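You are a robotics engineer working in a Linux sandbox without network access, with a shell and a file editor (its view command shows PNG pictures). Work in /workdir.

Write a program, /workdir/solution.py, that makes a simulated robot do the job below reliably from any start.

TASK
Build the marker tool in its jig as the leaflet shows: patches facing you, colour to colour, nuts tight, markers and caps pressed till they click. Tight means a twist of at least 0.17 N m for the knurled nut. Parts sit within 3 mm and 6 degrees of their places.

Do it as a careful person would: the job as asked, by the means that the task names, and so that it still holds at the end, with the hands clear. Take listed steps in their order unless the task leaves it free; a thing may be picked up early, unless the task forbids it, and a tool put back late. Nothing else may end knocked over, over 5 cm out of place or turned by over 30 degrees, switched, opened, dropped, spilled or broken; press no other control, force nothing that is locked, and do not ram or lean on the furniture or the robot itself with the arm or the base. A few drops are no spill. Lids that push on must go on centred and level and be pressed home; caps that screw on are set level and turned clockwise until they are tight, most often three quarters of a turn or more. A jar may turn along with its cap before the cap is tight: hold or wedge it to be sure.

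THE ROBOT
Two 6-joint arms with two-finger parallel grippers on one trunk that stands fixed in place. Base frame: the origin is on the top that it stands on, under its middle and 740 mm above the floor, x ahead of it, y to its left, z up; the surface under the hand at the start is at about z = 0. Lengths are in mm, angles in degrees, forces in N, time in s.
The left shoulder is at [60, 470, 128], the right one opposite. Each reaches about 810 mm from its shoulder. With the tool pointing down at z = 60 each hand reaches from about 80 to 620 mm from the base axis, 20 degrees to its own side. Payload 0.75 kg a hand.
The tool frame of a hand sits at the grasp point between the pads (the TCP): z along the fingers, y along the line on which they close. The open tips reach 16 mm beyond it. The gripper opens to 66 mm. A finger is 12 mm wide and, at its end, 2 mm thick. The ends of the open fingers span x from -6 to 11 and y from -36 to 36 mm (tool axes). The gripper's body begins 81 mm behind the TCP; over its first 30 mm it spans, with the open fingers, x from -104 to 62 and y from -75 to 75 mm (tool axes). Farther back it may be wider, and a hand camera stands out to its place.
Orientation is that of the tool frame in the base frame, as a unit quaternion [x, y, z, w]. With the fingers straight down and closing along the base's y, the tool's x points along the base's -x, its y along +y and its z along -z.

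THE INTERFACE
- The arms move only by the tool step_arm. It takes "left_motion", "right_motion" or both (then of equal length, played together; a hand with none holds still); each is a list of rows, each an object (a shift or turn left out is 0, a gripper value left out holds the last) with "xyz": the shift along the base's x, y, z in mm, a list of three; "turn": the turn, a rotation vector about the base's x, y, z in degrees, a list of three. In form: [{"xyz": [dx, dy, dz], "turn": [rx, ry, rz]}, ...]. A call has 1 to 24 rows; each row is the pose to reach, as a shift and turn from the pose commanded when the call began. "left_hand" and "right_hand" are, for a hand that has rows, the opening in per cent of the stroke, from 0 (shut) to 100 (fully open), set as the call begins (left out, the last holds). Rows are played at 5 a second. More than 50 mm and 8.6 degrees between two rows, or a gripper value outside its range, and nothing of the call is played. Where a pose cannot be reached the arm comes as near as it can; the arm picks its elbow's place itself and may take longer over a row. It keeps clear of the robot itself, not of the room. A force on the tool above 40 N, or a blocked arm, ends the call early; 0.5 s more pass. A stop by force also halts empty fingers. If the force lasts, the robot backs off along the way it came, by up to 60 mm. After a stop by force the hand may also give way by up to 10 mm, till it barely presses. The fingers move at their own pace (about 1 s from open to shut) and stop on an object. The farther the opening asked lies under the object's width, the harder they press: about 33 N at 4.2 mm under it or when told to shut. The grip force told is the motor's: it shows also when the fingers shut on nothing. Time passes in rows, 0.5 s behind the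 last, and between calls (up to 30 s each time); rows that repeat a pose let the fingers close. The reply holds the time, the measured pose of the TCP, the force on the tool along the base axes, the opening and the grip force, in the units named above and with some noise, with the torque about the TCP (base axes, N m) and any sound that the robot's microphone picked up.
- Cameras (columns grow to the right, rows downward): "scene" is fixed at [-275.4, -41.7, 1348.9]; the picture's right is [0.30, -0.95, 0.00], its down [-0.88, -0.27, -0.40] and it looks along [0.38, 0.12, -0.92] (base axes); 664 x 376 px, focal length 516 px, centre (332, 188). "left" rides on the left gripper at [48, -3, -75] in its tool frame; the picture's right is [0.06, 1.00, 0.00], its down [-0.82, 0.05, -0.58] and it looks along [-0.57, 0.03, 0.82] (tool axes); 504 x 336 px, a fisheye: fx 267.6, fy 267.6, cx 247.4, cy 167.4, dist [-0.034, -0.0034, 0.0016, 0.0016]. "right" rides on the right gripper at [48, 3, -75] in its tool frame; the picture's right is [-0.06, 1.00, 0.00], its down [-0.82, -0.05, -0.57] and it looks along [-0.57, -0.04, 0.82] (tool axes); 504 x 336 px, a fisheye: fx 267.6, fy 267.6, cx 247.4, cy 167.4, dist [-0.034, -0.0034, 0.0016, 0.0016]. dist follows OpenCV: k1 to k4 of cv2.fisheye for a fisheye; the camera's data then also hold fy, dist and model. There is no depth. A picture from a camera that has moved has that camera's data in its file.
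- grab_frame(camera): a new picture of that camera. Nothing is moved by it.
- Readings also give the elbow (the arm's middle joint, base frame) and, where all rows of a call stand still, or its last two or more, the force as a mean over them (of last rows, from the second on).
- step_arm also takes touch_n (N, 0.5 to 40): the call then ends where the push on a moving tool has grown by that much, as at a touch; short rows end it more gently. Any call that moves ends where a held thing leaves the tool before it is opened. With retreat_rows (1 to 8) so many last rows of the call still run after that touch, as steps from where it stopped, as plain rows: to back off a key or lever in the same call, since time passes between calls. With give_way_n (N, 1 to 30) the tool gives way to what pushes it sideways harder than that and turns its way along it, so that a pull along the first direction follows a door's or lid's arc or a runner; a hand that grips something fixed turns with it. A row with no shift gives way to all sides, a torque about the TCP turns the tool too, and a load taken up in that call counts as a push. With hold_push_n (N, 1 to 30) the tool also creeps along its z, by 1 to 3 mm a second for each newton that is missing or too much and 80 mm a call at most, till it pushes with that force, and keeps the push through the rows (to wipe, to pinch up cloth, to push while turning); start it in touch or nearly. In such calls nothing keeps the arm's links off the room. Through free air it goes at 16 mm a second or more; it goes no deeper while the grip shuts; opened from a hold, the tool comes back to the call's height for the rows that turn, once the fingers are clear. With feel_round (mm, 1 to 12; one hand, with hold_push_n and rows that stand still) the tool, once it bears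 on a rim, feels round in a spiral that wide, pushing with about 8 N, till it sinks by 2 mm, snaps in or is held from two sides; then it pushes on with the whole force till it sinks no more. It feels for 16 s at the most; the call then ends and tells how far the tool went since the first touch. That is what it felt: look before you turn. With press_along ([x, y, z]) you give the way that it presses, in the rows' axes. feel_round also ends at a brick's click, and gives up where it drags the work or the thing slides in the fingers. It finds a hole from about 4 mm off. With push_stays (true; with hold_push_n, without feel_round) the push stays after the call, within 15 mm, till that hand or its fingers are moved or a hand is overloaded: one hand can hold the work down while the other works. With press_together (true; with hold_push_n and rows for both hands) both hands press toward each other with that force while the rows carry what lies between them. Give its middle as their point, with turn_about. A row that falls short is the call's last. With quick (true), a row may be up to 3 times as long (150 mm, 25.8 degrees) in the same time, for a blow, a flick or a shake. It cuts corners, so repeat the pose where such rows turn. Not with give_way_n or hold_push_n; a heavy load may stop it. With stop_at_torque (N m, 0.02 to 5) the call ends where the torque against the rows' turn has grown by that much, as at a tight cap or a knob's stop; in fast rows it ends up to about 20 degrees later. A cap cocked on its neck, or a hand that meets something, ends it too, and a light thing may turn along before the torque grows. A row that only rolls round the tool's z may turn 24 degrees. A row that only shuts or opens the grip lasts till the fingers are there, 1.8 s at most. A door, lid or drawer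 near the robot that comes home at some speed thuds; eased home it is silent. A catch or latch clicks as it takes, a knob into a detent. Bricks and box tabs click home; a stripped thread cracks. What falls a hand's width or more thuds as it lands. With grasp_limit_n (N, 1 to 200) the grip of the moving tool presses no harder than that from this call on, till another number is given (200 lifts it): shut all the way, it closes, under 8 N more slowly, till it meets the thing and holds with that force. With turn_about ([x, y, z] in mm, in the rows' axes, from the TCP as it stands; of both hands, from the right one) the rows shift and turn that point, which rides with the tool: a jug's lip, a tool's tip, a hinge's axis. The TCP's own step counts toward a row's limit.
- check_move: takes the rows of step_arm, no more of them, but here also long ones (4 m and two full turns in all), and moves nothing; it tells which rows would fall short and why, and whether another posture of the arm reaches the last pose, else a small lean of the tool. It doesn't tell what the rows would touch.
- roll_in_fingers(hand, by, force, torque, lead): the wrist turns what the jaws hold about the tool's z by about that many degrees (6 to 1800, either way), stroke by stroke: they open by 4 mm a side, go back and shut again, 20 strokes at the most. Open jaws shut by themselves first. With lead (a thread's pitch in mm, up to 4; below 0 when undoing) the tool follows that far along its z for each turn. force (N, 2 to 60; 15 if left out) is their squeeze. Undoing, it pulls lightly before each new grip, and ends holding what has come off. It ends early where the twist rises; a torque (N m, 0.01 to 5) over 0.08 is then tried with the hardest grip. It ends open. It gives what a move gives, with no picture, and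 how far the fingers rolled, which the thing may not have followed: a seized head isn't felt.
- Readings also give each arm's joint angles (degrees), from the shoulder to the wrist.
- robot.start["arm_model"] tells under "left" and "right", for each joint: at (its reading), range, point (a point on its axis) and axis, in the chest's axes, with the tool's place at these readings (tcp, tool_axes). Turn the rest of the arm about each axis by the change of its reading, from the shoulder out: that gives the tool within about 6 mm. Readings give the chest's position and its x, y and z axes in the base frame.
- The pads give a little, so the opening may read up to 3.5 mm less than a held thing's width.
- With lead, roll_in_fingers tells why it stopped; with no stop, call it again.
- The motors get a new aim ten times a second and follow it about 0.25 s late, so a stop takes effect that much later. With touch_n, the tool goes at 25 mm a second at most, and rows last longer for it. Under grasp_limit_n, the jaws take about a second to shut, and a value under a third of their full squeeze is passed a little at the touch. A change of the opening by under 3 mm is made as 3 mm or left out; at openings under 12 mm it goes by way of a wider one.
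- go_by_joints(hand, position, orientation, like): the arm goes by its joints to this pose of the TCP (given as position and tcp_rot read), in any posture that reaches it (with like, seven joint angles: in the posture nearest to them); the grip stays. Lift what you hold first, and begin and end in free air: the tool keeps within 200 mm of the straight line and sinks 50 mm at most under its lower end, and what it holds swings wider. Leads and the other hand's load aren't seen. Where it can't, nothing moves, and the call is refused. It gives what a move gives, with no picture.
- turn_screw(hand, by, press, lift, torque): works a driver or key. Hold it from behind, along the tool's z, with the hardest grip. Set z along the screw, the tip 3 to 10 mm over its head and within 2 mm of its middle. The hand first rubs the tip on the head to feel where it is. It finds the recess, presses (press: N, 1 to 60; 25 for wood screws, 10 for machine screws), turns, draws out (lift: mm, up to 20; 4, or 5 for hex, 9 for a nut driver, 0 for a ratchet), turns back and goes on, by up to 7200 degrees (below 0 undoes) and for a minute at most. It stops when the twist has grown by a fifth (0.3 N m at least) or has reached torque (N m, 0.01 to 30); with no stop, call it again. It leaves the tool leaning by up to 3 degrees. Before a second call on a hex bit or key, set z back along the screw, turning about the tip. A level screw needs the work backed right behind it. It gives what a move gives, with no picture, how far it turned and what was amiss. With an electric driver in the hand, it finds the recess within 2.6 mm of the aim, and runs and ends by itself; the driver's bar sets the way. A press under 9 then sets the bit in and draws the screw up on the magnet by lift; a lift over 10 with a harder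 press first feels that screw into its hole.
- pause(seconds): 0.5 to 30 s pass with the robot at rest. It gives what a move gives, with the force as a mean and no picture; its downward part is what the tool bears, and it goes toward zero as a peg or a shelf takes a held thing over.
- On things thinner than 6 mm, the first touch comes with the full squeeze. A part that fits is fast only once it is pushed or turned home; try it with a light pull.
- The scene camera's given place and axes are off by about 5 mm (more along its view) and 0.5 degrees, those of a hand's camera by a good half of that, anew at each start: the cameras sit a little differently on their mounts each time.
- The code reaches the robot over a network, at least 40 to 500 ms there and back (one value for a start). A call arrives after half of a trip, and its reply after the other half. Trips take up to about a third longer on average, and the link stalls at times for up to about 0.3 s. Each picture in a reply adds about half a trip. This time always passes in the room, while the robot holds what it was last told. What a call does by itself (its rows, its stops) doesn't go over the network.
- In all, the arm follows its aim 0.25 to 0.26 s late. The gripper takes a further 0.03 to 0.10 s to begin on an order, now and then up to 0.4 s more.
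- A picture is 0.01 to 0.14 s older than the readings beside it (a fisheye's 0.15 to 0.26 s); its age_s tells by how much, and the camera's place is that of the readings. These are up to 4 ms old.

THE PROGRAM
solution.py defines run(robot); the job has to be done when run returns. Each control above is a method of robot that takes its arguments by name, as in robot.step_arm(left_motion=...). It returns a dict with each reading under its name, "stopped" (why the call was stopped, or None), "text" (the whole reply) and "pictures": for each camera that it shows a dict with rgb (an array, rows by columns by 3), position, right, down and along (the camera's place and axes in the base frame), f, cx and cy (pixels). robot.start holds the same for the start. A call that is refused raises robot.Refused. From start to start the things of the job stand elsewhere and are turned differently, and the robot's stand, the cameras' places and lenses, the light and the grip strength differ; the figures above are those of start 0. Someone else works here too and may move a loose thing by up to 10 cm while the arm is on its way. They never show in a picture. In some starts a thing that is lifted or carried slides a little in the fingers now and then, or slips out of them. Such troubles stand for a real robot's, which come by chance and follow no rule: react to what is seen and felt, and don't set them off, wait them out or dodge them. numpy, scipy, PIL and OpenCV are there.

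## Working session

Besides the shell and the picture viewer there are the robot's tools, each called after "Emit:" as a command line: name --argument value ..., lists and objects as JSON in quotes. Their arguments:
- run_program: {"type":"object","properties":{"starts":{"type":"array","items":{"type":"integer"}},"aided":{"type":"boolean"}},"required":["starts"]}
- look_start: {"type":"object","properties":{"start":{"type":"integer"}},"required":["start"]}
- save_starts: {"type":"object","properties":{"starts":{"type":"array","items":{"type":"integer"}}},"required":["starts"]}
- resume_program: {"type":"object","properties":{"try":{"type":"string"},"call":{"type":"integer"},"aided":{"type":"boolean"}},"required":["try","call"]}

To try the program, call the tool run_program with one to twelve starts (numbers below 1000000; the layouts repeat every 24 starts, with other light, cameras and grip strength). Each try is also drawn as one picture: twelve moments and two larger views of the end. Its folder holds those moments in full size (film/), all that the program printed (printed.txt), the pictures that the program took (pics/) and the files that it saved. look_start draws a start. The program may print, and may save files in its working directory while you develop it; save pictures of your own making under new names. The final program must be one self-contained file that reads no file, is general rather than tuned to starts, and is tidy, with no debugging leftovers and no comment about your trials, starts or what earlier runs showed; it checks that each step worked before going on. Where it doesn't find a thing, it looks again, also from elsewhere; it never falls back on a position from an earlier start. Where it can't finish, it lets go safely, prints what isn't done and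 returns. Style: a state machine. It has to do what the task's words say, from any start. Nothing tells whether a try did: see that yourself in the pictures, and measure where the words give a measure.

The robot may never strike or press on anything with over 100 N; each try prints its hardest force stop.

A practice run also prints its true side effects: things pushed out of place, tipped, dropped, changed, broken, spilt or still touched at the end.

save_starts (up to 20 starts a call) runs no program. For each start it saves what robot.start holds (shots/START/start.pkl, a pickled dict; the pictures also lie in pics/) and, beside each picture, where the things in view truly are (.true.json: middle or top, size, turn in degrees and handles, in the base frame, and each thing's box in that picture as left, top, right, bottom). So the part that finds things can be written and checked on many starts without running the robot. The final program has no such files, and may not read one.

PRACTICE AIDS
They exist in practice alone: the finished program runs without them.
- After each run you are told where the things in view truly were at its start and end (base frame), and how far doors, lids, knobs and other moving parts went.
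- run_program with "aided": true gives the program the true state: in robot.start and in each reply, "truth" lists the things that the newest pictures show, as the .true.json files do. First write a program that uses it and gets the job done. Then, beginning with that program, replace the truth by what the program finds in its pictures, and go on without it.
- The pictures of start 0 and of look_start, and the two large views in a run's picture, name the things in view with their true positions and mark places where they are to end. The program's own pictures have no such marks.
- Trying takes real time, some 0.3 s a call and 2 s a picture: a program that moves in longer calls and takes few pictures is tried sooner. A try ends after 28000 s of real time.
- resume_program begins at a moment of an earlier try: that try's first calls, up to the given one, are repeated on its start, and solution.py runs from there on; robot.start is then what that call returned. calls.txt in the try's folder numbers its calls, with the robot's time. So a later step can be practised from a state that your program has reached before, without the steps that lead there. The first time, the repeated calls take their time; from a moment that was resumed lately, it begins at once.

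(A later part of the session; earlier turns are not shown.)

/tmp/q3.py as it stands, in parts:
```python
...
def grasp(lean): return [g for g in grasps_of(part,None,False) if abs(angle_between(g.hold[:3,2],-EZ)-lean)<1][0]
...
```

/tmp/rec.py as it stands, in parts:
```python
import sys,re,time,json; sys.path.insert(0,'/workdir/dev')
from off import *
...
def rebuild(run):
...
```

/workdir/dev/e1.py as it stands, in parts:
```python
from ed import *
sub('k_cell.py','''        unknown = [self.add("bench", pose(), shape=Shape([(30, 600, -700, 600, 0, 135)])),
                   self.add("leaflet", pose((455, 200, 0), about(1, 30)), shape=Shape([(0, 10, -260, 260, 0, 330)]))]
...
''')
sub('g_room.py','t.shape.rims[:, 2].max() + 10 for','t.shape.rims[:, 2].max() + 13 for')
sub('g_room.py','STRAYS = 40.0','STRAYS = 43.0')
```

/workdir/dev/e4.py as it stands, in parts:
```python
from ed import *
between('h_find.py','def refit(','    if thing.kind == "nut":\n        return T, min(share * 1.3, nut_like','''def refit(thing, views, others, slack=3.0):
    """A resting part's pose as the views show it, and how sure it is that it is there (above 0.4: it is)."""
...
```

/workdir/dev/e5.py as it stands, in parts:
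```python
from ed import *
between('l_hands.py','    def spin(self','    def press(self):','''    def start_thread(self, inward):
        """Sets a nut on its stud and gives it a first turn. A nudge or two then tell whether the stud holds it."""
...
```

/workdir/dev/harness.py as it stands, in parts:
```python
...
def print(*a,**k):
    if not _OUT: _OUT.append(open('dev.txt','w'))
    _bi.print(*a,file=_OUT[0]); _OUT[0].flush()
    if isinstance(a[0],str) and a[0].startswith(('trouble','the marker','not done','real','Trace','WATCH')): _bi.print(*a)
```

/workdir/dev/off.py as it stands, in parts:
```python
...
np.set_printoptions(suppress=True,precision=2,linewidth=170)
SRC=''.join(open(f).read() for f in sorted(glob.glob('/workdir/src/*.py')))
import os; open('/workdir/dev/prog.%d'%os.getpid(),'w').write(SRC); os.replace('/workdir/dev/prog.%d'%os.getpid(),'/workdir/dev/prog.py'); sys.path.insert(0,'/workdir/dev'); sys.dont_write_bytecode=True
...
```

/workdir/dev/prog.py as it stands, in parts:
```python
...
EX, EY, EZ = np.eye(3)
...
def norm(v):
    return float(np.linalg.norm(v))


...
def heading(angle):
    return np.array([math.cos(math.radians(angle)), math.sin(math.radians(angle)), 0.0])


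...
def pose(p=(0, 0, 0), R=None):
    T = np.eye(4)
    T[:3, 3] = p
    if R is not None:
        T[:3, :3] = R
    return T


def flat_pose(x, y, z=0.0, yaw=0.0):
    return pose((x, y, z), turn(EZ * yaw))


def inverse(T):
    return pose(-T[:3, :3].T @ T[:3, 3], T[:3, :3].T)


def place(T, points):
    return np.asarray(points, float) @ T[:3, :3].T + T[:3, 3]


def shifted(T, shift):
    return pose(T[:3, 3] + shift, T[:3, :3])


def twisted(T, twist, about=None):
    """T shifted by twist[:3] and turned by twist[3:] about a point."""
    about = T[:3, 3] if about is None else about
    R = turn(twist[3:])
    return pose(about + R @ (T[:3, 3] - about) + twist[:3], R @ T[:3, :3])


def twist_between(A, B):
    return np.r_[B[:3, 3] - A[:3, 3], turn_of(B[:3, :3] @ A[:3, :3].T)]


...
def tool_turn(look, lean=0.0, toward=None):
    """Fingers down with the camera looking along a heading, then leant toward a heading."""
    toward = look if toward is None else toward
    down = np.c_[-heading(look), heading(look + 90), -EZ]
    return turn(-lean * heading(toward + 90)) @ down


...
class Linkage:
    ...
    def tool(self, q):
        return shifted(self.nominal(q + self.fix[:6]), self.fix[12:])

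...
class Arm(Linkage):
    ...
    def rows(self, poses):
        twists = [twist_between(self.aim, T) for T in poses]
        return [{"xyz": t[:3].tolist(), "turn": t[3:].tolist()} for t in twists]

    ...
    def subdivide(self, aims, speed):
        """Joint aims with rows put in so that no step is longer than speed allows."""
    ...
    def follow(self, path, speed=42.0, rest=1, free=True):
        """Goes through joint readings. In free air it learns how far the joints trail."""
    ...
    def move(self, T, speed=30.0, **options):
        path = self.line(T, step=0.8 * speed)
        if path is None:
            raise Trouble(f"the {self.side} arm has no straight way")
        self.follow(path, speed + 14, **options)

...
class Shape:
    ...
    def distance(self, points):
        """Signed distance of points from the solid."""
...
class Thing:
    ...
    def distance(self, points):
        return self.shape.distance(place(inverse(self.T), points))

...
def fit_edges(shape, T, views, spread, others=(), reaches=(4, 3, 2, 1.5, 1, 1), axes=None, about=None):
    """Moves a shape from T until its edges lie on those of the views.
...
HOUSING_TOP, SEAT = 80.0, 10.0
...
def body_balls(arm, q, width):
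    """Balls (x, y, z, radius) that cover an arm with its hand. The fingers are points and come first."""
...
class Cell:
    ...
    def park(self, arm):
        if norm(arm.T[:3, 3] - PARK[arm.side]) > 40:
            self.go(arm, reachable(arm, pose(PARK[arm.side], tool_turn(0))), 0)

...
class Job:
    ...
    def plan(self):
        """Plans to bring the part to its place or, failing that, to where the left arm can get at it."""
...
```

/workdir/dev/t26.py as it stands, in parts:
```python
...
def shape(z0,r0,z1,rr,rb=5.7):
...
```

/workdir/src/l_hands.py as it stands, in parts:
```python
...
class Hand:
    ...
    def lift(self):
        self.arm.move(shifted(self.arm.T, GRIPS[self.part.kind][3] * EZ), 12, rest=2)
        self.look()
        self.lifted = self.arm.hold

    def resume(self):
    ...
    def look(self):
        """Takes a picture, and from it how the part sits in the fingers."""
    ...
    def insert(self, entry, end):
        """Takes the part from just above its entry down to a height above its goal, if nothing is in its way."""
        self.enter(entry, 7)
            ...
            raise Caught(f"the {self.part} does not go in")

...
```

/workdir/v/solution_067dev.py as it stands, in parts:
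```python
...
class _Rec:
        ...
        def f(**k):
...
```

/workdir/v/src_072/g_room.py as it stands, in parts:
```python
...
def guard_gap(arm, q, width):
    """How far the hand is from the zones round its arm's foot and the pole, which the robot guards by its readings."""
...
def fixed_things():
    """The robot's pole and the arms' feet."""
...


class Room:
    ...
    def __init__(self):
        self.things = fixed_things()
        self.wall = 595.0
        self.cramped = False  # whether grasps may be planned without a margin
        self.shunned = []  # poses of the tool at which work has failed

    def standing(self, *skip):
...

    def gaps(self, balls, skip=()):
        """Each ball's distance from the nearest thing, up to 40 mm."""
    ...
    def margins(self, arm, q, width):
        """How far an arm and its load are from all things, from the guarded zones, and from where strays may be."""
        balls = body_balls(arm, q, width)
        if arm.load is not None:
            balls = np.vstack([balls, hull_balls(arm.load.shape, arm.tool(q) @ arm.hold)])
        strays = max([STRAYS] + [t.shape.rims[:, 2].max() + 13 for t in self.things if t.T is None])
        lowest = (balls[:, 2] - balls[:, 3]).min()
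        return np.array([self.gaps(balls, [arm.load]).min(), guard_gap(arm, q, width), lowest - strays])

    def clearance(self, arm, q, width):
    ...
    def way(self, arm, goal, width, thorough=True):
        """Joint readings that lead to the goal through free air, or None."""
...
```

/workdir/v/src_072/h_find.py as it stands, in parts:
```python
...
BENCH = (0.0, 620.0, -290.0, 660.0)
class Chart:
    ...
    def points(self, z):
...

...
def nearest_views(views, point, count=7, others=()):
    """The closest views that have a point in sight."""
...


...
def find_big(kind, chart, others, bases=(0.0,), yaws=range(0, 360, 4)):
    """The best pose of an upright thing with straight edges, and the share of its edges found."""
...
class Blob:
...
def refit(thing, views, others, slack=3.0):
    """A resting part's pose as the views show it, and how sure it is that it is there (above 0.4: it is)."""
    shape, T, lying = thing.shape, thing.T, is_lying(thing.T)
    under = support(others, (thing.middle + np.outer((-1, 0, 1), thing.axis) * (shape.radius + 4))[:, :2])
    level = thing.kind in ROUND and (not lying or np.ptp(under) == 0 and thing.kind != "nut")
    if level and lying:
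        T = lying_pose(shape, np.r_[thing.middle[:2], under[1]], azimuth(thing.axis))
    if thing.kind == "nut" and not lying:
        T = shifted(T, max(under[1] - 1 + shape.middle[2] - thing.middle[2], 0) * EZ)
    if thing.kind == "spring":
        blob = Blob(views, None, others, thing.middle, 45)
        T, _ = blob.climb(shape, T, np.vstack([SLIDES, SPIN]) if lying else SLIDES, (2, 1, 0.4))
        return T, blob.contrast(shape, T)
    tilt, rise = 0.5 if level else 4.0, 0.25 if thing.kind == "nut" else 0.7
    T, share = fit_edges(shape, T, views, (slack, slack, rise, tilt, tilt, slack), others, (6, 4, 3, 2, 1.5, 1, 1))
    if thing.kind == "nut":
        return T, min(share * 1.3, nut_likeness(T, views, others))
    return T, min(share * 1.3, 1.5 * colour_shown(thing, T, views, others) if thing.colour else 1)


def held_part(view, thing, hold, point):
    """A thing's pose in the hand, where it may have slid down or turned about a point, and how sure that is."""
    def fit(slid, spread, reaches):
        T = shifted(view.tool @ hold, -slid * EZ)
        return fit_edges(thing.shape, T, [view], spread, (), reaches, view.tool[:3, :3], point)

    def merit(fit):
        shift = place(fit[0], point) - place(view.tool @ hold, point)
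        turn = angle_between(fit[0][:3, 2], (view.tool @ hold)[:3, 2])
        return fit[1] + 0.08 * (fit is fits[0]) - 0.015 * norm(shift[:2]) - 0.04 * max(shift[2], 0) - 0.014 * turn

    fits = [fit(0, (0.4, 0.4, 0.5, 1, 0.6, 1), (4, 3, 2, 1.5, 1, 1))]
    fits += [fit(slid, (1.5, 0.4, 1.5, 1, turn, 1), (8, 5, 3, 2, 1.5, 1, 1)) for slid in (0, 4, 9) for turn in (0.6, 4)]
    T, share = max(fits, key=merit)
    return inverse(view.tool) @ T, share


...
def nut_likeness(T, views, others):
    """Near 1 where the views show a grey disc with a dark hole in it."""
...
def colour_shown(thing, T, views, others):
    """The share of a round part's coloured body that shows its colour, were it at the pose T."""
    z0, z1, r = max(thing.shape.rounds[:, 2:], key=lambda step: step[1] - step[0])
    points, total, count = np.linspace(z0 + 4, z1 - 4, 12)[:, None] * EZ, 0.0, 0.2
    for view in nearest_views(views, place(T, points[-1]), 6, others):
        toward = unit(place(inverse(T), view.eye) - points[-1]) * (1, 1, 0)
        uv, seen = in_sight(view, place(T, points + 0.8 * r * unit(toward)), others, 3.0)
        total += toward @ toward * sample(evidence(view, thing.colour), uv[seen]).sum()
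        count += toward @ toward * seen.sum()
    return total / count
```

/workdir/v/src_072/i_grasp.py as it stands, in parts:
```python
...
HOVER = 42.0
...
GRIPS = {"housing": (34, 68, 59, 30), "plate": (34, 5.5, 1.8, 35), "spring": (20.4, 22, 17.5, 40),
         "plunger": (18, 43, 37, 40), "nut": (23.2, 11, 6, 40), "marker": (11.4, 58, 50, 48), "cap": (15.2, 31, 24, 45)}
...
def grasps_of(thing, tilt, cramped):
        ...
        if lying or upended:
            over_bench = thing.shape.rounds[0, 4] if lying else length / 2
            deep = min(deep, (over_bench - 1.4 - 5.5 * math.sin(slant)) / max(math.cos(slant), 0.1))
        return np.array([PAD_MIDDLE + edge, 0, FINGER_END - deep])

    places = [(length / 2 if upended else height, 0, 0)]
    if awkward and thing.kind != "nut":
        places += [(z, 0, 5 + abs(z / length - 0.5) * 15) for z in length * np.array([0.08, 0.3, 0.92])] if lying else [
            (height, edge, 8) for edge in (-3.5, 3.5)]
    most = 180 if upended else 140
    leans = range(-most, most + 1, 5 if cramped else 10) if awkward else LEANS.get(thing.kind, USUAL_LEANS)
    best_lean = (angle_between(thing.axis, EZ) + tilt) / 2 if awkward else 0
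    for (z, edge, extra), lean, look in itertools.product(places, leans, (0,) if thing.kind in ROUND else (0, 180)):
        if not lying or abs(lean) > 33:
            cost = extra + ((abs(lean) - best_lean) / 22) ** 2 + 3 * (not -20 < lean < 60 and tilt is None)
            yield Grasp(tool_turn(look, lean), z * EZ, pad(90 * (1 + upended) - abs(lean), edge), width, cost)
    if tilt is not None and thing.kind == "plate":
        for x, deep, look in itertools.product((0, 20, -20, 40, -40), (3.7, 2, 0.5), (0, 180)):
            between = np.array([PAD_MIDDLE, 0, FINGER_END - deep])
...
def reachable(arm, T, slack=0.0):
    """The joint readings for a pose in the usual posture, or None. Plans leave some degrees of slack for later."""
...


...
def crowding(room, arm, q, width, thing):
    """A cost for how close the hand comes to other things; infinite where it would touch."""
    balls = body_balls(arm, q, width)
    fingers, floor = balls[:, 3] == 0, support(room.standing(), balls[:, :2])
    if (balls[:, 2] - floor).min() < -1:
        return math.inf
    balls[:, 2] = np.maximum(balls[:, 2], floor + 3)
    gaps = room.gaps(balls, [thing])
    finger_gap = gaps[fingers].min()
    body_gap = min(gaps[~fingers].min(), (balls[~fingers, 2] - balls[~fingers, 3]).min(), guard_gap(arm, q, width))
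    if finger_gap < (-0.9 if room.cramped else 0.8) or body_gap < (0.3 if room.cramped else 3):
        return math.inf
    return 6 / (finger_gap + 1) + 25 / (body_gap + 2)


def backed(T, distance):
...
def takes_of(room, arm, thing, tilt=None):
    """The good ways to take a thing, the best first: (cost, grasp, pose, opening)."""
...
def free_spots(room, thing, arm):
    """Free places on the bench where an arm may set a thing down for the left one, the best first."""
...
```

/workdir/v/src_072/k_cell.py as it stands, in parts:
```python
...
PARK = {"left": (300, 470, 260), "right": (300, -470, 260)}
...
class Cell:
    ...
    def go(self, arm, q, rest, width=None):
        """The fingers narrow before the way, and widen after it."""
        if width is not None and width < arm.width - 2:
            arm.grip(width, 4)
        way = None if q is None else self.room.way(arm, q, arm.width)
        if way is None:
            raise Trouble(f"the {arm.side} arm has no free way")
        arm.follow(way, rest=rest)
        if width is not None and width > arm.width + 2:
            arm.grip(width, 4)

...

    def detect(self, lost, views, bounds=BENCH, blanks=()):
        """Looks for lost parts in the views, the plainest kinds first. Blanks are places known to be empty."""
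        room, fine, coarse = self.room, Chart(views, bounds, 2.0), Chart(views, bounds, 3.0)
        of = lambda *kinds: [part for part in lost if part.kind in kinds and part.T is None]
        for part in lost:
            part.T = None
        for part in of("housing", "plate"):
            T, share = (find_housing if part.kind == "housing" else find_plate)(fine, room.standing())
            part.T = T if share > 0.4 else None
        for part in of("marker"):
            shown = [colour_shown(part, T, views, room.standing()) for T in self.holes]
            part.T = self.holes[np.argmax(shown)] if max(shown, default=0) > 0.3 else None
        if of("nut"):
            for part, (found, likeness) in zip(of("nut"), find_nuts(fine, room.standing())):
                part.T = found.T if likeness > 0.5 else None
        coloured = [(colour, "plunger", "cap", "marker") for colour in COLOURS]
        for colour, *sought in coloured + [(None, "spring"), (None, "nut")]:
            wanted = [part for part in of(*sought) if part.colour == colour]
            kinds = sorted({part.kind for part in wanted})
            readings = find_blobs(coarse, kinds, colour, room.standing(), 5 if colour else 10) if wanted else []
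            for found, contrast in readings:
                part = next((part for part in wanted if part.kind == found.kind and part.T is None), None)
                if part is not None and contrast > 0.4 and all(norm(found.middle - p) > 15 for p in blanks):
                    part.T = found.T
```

```bash
cd /workdir; cat dev/ed.py; python3 - <<'EOF'
def sub(f,a,b):
    p='/workdir/src/'+f; s=open(p).read(); assert s.count(a)==1,(f,a,s.count(a)); open(p,'w').write(s.replace(a,b))
sub('h_find.py',"for view in nearest_views(views, place(T, points[-1]), 6, others):","for view in nearest_views(views, place(T, points[-1]), 6, others) or views[-1:]:")
sub('h_find.py','''    def fit(slid, spread, reaches):
        T = shifted(view.tool @ hold, -slid * EZ)
        return fit_edges(thing.shape, T, [view], spread, (), reaches, view.tool[:3, :3], point)
''','''    def fit(slid, spread, reaches=(8, 5, 3, 2, 1.5, 1, 1), turned=0):
        T = twisted(view.tool @ hold, np.r_[-slid * EZ, turned * view.tool[:3, 1]], place(view.tool @ hold, point))
        return fit_edges(thing.shape, T, [view], spread, (), reaches, view.tool[:3, :3], point)
''')
sub('h_find.py','''    fits += [fit(slid, (1.5, 0.4, 1.5, 1, turn, 1), (8, 5, 3, 2, 1.5, 1, 1)) for slid in (0, 4, 9) for turn in (0.6, 4)]
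''','''    fits += [fit(slid, (1.5, 0.4, 1.5, 1, turn, 1)) for slid in (0, 4, 9) for turn in (0.6, 4)]
    if thing.kind == "marker" and max(share for _, share in fits) < 0.6:  # it can slide right down to its collar
        far = [fit(slid, (2, 0.4, 2, 1, 4, 1), turned=turned) for slid in (0, 7, 14, 20, 25) for turned in (0, -10, 10)]
        fits += [(T, share) for T, share in far if share > 0.55]
''')
sub('l_hands.py','''        self.arm.move(shifted(self.arm.T, GRIPS[self.part.kind][3] * EZ), 12, rest=2)
        self.look()
        self.lifted = self.arm.hold
''','''        """Raises the part till it is free, which takes longer if it slides in the fingers."""
        free = self.height + GRIPS[self.part.kind][3]
        for _ in range(2):
            if free - self.height > 11:
                self.arm.move(shifted(self.arm.T, (free - self.height) * EZ), 12, rest=2)
                self.look()
        self.lifted = self.arm.hold
''')
sub('k_cell.py','''        """The fingers narrow before the way, and widen after it."""''','''        """The fingers narrow before the way and widen after it. The arm waits at corners, which it would cut."""''')
sub('k_cell.py',"        arm.follow(way, rest=rest)\n","        arm.follow([corner for corner in way[:-1] for _ in range(3)] + way[-1:], rest=rest)\n")
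sub('k_cell.py','''    def detect(self, lost, views, bounds=BENCH, blanks=()):''','''    def follow_rack(self, chart):
        """Finds the markers' rack again in case it has been moved. The markers that stand in it go along."""
        things = self.room.standing()
        markers = [t for t in things if t.kind == "marker" and any(norm(t.T[:3, 3] - T[:3, 3]) < 9 for T in self.holes)]
        for rack in (t for t in things if t.kind == "marker rack"):
            T, share = find_big(rack.kind, chart, self.room.standing(rack, *markers), yaws=range(-170, -10, 4))
            if share > 0.45 and norm(twist_between(rack.T, T)) > 4 and norm(T[:3, 3] - rack.T[:3, 3]) < 130:
                motion = T @ inverse(rack.T)
                for thing in (rack, *markers):
                    thing.T = motion @ thing.T

    def detect(self, lost, views, bounds=BENCH, blanks=()):''')
sub('k_cell.py','''        for part in of("marker"):
''','''        if of("marker") and views is not self.views:
            self.follow_rack(fine)
        for part in of("marker"):
''')
sub('g_room.py','''        self.things = fixed_things()
''','''        self.fixed = fixed_things()
        self.things = list(self.fixed)
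''')
sub('g_room.py','''"""How far an arm and its load are from all things, from the guarded zones, and from where strays may be."""''','''"""How far an arm and its load are from loose things, all things, the guarded zones and where strays may be."""''')
sub('g_room.py','''        return np.array([self.gaps(balls, [arm.load]).min(), guard_gap(arm, q, width), lowest - strays])
''','''        gaps = [self.gaps(balls, skip).min() for skip in ([arm.load, *self.fixed], [arm.load])]
        return np.array([*gaps, guard_gap(arm, q, width), lowest - strays])
''')
sub('i_grasp.py','''            (height, edge, 8) for edge in (-3.5, 3.5)]''','''            (height, side * edge, 2.3 * edge) for edge in (3.5, 5)[:1 + cramped] for side in (-1, 1)]''')
sub('i_grasp.py','''    body_gap = min(gaps[~fingers].min(), (balls[~fingers, 2] - balls[~fingers, 3]).min(), guard_gap(arm, q, width))
''','''    body_gap = min(gaps[~fingers].min(), (balls[~fingers, 2] - balls[~fingers, 3]).min(),
                   guard_gap(arm, q, width) + room.cramped)
''')
EOF
sed -i "s/^def state(run,n): return \(.*\)$/def state(run,n):\n    j=\1; r=getattr(j,'room',None)\n    if r is not None and not hasattr(r,'fixed'): r.fixed=r.things[:3]\n    return j/" dev/off.py
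cat > /tmp/q6.py <<'EOF'
import sys; sys.path.insert(0,'/tmp')
from rec import *
job,view,fs=rebuild('072_start340'); cell=job.cell; room=job.room; arm=cell.left
byn={int(f.split('/')[-1].split('_')[0]):f for f in fs}
M={s.part.colour:s.part for s in job.steps if s.part.kind=='marker'}
v=view(byn[663]); v.width=31.4; print('refit',refit(M['purple'],[v],room.standing(M['purple']))[1])
goal=v.q.copy(); M['teal'].T=cell.jig.T@pose((30,0,66)); job.housing.T=cell.jig.T@pose(SEAT*EZ)
for name,q0 in (('from 660',view(byn[660]).q),('from park',reachable(arm,pose(PARK['left'],tool_turn(0))))):
    arm.q=q0; t0=time.time(); way=room.way(arm,goal,31); print(name,[q.round() for q in way],time.time()-t0)
    for a,b in zip([q0]+way,way):
        for t in np.linspace(0,1,5)[1:]:
            q=a+(b-a)*t; print('   ',arm.tool(q)[:3,3].round(),room.margins(arm,q,31).round(1))
for ns in ((670,672,674,676),(686,688,690,692)):
    vs=[view(byn[n]) for n in ns]; x,y=M['purple'].T[:2,3]
    cell.detect([M['purple']],vs,(x-140,x+140,y-140,y+140)); print({k:m.T is not None and m.middle for k,m in M.items()})
    print('   ',[refit(M[c],vs,room.standing(M[c]))[1] for c in ('purple','orange')])
job.step=[s for s in job.steps if s.part is M['purple']][0]; job.steps[0].done=True; job.aside=False; job.plan()
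EOF
cat > /tmp/q7.py <<'EOF'
import sys; sys.path.insert(0,'/tmp')
from rec import *
job,view,fs=rebuild('072_start350'); cell=job.cell; room=job.room; arm=cell.left
job.housing.T=cell.jig.T@pose(SEAT*EZ); job.steps[0].done=True
for s in job.steps[1:4]: s.part.T=None
job.step=job.steps[3]; job.part.T=flat_pose(123,366,0); job.aside=False; t=time.time(); job.plan(); print(time.time()-t,job.hand.plan.grasp.hold[:3,3])
pl=job.hand.plan; tool=pl.source@inverse(pl.grasp.hold); print('guard',guard_gap(arm,reachable(arm,tool),pl.opening))
arm.q=reachable(arm,pose(PARK['left'],tool_turn(0))); print(room.way(arm,reachable(arm,backed(tool,HOVER)),pl.opening))
EOF
cat > /tmp/q8.py <<'EOF'
import sys; sys.path.insert(0,'/tmp')
from q3 import *
for th,lean,ns in ((teal,15,(668,671,673)),(part,25,(696,702,705,720,829))):
    g=grasp(lean); arm.fix[6:9]=0
    hold=g.hold; v=view(668); F,_=fit_edges(teal.shape,v.tool@grasp(15).hold,[v],(3,3,0.01,0.01,0.01,0.01),(),(8,5,3,2,1.5,1,1),v.tool[:3,:3]); off=(inverse(v.tool)@F)[:3,3]-grasp(15).hold[:3,3]
    hold=shifted(hold,off); first=hold
    for n in ns:
        v=view(n); t=time.time(); hold,sh=held_part(v,th,hold,g.point); print(n,twist_between(first,hold),round(sh,2),'%.2fs'%(time.time()-t))
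EOF
(timeout 120 python3 /tmp/q6.py > /tmp/o6 2>&1 &); timeout 120 python3 /tmp/q8.py; timeout 120 python3 /tmp/q7.py; sleep 3; cat /tmp/o6
```

```text
def sub(p,a,b,n=1):
    p='/workdir/src/'+p; s=open(p).read(); assert s.count(a)>=1,(p,a); assert n==0 or s.count(a)==1,('many',p,a); open(p,'w').write(s.replace(a,b))
def between(p,a,b,new):
    p='/workdir/src/'+p; s=open(p).read(); i=s.index(a); j=s.index(b,i+1) if b else len(s); open(p,'w').write(s[:i]+new+s[j:])
lean 16.503041439755652
lean 26.01228045507197
668 [ 0.59 -0.48  0.55  0.71  0.05 -0.19] 0.65 0.18s
671 [ 0.88 -0.54  0.32  0.7  -0.03 -0.19] 0.63 0.18s
673 [ 0.96 -0.61  0.21  0.72 -0.07 -0.2 ] 0.6 0.16s
696 [11.65 -0.71 21.96  0.6   0.76 -0.29] 0.76 0.49s
702 [ 2.1  -1.45 25.77  0.98 -7.45 -0.39] 0.55 0.45s
705 [ 1.73 -1.32 25.91  0.94 -7.22 -0.37] 0.62 0.17s
720 [ 0.98 -1.28 25.84  0.95 -7.45 -0.38] 0.71 0.16s
829 [ 1.66 -2.05 25.65  1.46 -6.8  -0.54] 0.63 0.16s
613 450 [16 15 18 16 24 14  8 17 45 50 13 43 27 34 14  5 17 20 21 33] [0.05 0.09 0.07 0.02 0.02 0.02]
951 744 [34 31 42 28 29 38 24 42 65 67 26 70 36 41 25 16 24 28 28 50] [0.09 0.1  0.13 0.03 0.02 0.03]
[]
spring left aside cost 23.7 lean 15 40.4 40.4
32.927161693573 [ 2.01 -0.   32.75]
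guard 0.5720123980864429
[array([ 58.08, -22.72, 145.36,   3.18,  72.76,  -2.27])]
953 669 [41 23 45 52 36 16 27 39 55 46 26 25 39 50 33  6 16 17 40 37] [0.07 0.06 0.05 0.01 0.02 0.02]
1265 990 [52 31 60 57 59 38 39 58 90 60 39 65 59 72 36 15 26 26 52 56] [0.09 0.1  0.12 0.03 0.02 0.03]
[]
refit 0.8186968131193477
from 660 [array([ 88.,  37.,  61., -57.,  50.,  77.]), array([ 88.,  45.,  61., -57.,  50.,  77.])] 0.4365665912628174
    [245.  72. 182.] [ 34.2  34.2   inf 118.7]
    [258.  -8. 188.] [ 40.   40.    inf 124.8]
    [248. -90. 191.] [ 40.   39.2   inf 130.2]
    [ 216. -166.  191.] [ 40.    6.9   inf 129.8]
    [ 216. -167.  168.] [ 36.    5.8   inf 107.6]
    [ 216. -168.  146.] [27.4  5.2  inf 85.4]
    [ 216. -168.  123.] [21.7  4.9  inf 63.2]
    [ 216. -168.  101.] [18.1  4.9  inf 41. ]
from park [array([ 88.,  37.,  61., -57.,  50.,  77.]), array([ 88.,  45.,  61., -57.,  50.,  77.])] 0.8005697727203369
    [401. 386. 255.] [ 40.   40.    inf 191.8]
    [451. 222. 245.] [ 40.   40.    inf 180.1]
    [397.  15. 225.] [ 40.   40.    inf 162.9]
    [ 216. -166.  191.] [ 40.    6.9   inf 129.8]
    [ 216. -167.  168.] [ 36.    5.8   inf 107.6]
    [ 216. -168.  146.] [27.4  5.2  inf 85.4]
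    [ 216. -168.  123.] [21.7  4.9  inf 63.2]
    [ 216. -168.  101.] [18.1  4.9  inf 41. ]
{'teal': array([219.81, 134.93, 127.  ]), 'purple': array([ 250.03, -191.6 ,   67.88]), 'orange': array([ 254.52, -139.79,   67.81])}
    [np.float64(0.9175810178010855), np.float64(0.9945784908536286)]
{'teal': array([219.81, 134.93, 127.  ]), 'purple': array([ 230.07, -234.33,   68.69]), 'orange': array([ 238.71, -183.06,   68.55])}
    [np.float64(0.27049412221570934), np.float64(0.3509532916875953)]
```

```bash
cd /workdir; python3 - <<'EOF'
import sys; sys.path.insert(0,'/workdir/dev')
from ed import sub
sub('h_find.py','''    if thing.kind == "nut":
        return T, min(share * 1.3, nut_likeness(T, views, others))
''','''    if thing.kind == "marker" and not lying and share < 0.45:  # it can lean in its hole
        leaning = [twisted(thing.T, np.r_[0, 0, 0, 5 * heading(a)]) for a in range(0, 360, 45)]
        fits = [fit_edges(shape, L, views, (2, 2, 1, 2, 2, 1), others, (6, 4, 3, 2, 1.5, 1, 1)) for L in leaning]
        T, share = max([(T, share), *fits], key=lambda fit: fit[1] + 0.1 * (fit[0] is T))
    if thing.kind == "nut":
        return T, min(share * 1.3, nut_likeness(T, views, others))
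''')
EOF
cat > /tmp/q6.py <<'EOF'
import sys; sys.path.insert(0,'/tmp')
from rec import *
job,view,fs=rebuild('072_start340'); cell=job.cell; room=job.room; arm=cell.left
byn={int(f.split('/')[-1].split('_')[0]):f for f in fs}
M={s.part.colour:s.part for s in job.steps if s.part.kind=='marker'}
goal=view(byn[663]).q.copy(); M['teal'].T=cell.jig.T@pose((30,0,66)); job.housing.T=cell.jig.T@pose(SEAT*EZ)
R=cell.right; park=lambda a:reachable(a,pose(PARK[a.side],tool_turn(0)))
for name,a,q0,q1,w in (('right out',R,view(byn[676]).q,park(R),66),('left out',arm,goal,park(arm),31),('left in',arm,park(arm),goal,31)):
  a.q=q0; way=room.way(a,q1,w); print(name,q0.round(),[q.round() for q in way])
  for hold in (1,3):
    a.aim_q=q0; rows=a.subdivide([c for c in way[:-1] for _ in range(hold)]+way[-1:],42); rows=np.array([q0]+rows+rows[-1:]*4)
    q=q0.copy(); worst=[]
    for t in np.arange(0,len(rows)-1,0.25):
        aim=np.array([np.interp(t,range(len(rows)),rows[:,j]) for j in range(6)]); q=q+(aim-q)*(1-np.exp(-0.05/0.25))
        b=body_balls(a,q,w); worst.append((round(min((M[c].distance(b[:,:3])-b[:,3]).min() for c in('purple','orange')),1),t,a.tool(q)[:3,3].round()))
    print('  hold',hold,len(rows),min(worst,key=lambda x:x[0]))
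for ns in ((686,688,690,692),):
    vs=[view(byn[n]) for n in ns]; x,y=M['purple'].T[:2,3]
    cell.detect([M['purple']],vs,(x-140,x+140,y-140,y+140))
    for c in ('purple','orange'):
        for use in (vs,[view(byn[680])]):
            use[0].width=31 if len(use)==1 else 66
            T,s=refit(M[c],use,room.standing(M[c])); print(c,place(T,M[c].shape.middle),T[:3,2],s)
job.step=[s for s in job.steps if s.part is M['purple']][0]; job.steps[0].done=True; job.aside=False
for _ in range(3):
    try: t=time.time(); print(job.plan().__name__,time.time()-t)
    except Trouble as e: print(e)
EOF
timeout 150 python3 /tmp/q6.py
```

```text
953 669 [41 23 45 52 36 16 27 39 55 46 26 25 39 50 33  6 16 17 40 37] [0.07 0.06 0.05 0.01 0.02 0.02]
1265 990 [52 31 60 57 59 38 39 58 90 60 39 65 59 72 36 15 26 26 52 56] [0.09 0.1  0.12 0.03 0.02 0.03]
[]
right out [ 45.  -3. 112.   6.  71. -88.] [array([ -0., -23., 107.,   1.,  96.,   5.])]
  hold 1 24 (np.float64(43.7), np.float64(0.0), array([ 278., -225.,  133.]))
  hold 3 24 (np.float64(43.7), np.float64(0.0), array([ 278., -225.,  133.]))
left out [ 88.  45.  61. -57.  50.  77.] [array([ 88.,  37.,  61., -57.,  50.,  77.]), array([  0., -23., 107.,   0.,  96.,  -5.])]
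  hold 1 33 (np.float64(18.1), np.float64(0.0), array([ 216., -168.,  101.]))
  hold 3 35 (np.float64(18.1), np.float64(0.0), array([ 216., -168.,  101.]))
left in [  0. -23. 107.   0.  96.  -5.] [array([ 88.,  37.,  61., -57.,  50.,  77.]), array([ 88.,  45.,  61., -57.,  50.,  77.])]
  hold 1 33 (np.float64(17.9), np.float64(30.25), array([ 217., -168.,  106.]))
  hold 3 35 (np.float64(18.3), np.float64(32.75), array([ 216., -168.,  104.]))
purple [ 228.08 -231.11   69.89] [-0.06  0.08  0.99] 0.48313338706388076
purple [ 225.4  -227.78   68.69] [0. 0. 1.] 0.7506389695881475
orange [ 234.74 -186.     69.38] [-0.09 -0.07  0.99] 0.5312185555983601
orange [ 233.37 -184.74   71.78] [-0.06 -0.09  0.99] 0.9551184467671769
choose 0.10493874549865723
choose 0.1240231990814209
there is no way to take the purple marker
```

```bash
cd /workdir; python3 - <<'EOF'
import sys; sys.path.insert(0,'/workdir/dev')
from ed import sub
sub('i_grasp.py','''    most = 180 if upended else 140
''','''    if awkward and thing.kind == "marker" and not lying:
        places.append((95, 0, 10))  # above its collar
    most = 180 if upended else 140
''')
EOF
cat > /tmp/q6.py <<'EOF'
import sys; sys.path.insert(0,'/tmp')
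from rec import *
job,view,fs=rebuild('072_start340'); cell=job.cell; room=job.room; arm=cell.left
byn={int(f.split('/')[-1].split('_')[0]):f for f in fs}
M={s.part.colour:s.part for s in job.steps if s.part.kind=='marker'}
M['teal'].T=cell.jig.T@pose((30,0,66)); job.housing.T=cell.jig.T@pose(SEAT*EZ)
for s in job.steps[:11]:
    s.done=True
    if s.part.kind not in('housing','marker'): s.part.T=None
vs=[view(byn[n]) for n in (686,688,690,692)]; x,y=M['purple'].T[:2,3]
cell.detect([M['purple']],vs,(x-140,x+140,y-140,y+140))
for c in ('orange','purple'):
  job.step=[s for s in job.steps if s.part is M[c]][0]; job.aside=False; job.step.put_off=3
  try: t=time.time(); print(job.plan().__name__,time.time()-t,room.cramped,job.hand.plan.grasp.point,job.hand.plan.target[:3,3])
  except Trouble as e: print(e, [len(takes_of(room,a,M[c],90)) for a in cell.arms], free_spots(room,M[c],cell.right))
  M['orange'].T=cell.jig.T@pose((-30,0,66))
EOF
timeout 150 python3 /tmp/q6.py
```

```text
953 669 [41 23 45 52 36 16 27 39 55 46 26 25 39 50 33  6 16 17 40 37] [0.07 0.06 0.05 0.01 0.02 0.02]
1265 990 [52 31 60 57 59 38 39 58 90 60 39 65 59 72 36 15 26 26 52 56] [0.09 0.1  0.12 0.03 0.02 0.03]
[]
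orange marker left  cost 7.9 lean 35 31.4 31.4
pick 0.24068045616149902 True [ 0.  0. 58.] [219.74 194.94  66.  ]
there is no way to take the purple marker [16, 51] [array([300., -20.,   0.]), array([360.,  40.,   0.]), array([240., -20.,   0.]), array([360.,  80.,   0.]), array([140., -20.,   0.])]
```

```bash
cd /workdir; python3 - <<'EOF'
import sys; sys.path.insert(0,'/workdir/dev')
from ed import sub
sub('i_grasp.py','''    if awkward and thing.kind == "marker" and not lying:
        places.append((95, 0, 10))  # above its collar
''','')
EOF
python3 dev/final.py; python3 /tmp/unused.py solution.py; python3 -c "import solution"; cp solution.py v/final_073.py; rm -rf v/src_073; cp -r src v/src_073; diff v/final_072.py solution.py | grep '^>'
```

```text
2684 lines
>         self.fixed = fixed_things()
>         self.things = list(self.fixed)
>         """How far an arm and its load are from loose things, all things, the guarded zones and where strays may be."""
>         gaps = [self.gaps(balls, skip).min() for skip in ([arm.load, *self.fixed], [arm.load])]
>         return np.array([*gaps, guard_gap(arm, q, width), lowest - strays])
>     if thing.kind == "marker" and not lying and share < 0.45:  # it can lean in its hole
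>         leaning = [twisted(thing.T, np.r_[0, 0, 0, 5 * heading(a)]) for a in range(0, 360, 45)]
>         fits = [fit_edges(shape, L, views, (2, 2, 1, 2, 2, 1), others, (6, 4, 3, 2, 1.5, 1, 1)) for L in leaning]
>         T, share = max([(T, share), *fits], key=lambda fit: fit[1] + 0.1 * (fit[0] is T))
>     def fit(slid, spread, reaches=(8, 5, 3, 2, 1.5, 1, 1), turned=0):
>         T = twisted(view.tool @ hold, np.r_[-slid * EZ, turned * view.tool[:3, 1]], place(view.tool @ hold, point))
>     fits += [fit(slid, (1.5, 0.4, 1.5, 1, turn, 1)) for slid in (0, 4, 9) for turn in (0.6, 4)]
>     if thing.kind == "marker" and max(share for _, share in fits) < 0.6:  # it can slide right down to its collar
>         far = [fit(slid, (2, 0.4, 2, 1, 4, 1), turned=turned) for slid in (0, 7, 14, 20, 25) for turned in (0, -10, 10)]
>         fits += [(T, share) for T, share in far if share > 0.55]
>     for view in nearest_views(views, place(T, points[-1]), 6, others) or views[-1:]:
>             (height, side * edge, 2.3 * edge) for edge in (3.5, 5)[:1 + cramped] for side in (-1, 1)]
>     body_gap = min(gaps[~fingers].min(), (balls[~fingers, 2] - balls[~fingers, 3]).min(),
>                    guard_gap(arm, q, width) + room.cramped)
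>         """The fingers narrow before the way and widen after it. The arm waits at corners, which it would cut."""
>         arm.follow([corner for corner in way[:-1] for _ in range(3)] + way[-1:], rest=rest)
>     def follow_rack(self, chart):
>         """Finds the markers' rack again in case it has been moved. The markers that stand in it go along."""
>         things = self.room.standing()
>         markers = [t for t in things if t.kind == "marker" and any(norm(t.T[:3, 3] - T[:3, 3]) < 9 for T in self.holes)]
>         for rack in (t for t in things if t.kind == "marker rack"):
>             T, share = find_big(rack.kind, chart, self.room.standing(rack, *markers), yaws=range(-170, -10, 4))
>             if share > 0.45 and norm(twist_between(rack.T, T)) > 4 and norm(T[:3, 3] - rack.T[:3, 3]) < 130:
>                 motion = T @ inverse(rack.T)
>                 for thing in (rack, *markers):
>                     thing.T = motion @ thing.T
> 
>         if of("marker") and views is not self.views:
>             self.follow_rack(fine)
>         """Raises the part till it is free, which takes longer if it slides in the fingers."""
>         free = self.height + GRIPS[self.part.kind][3]
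>         for _ in range(2):
>             if free - self.height > 11:
>                 self.arm.move(shifted(self.arm.T, (free - self.height) * EZ), 12, rest=2)
>                 self.look()
```

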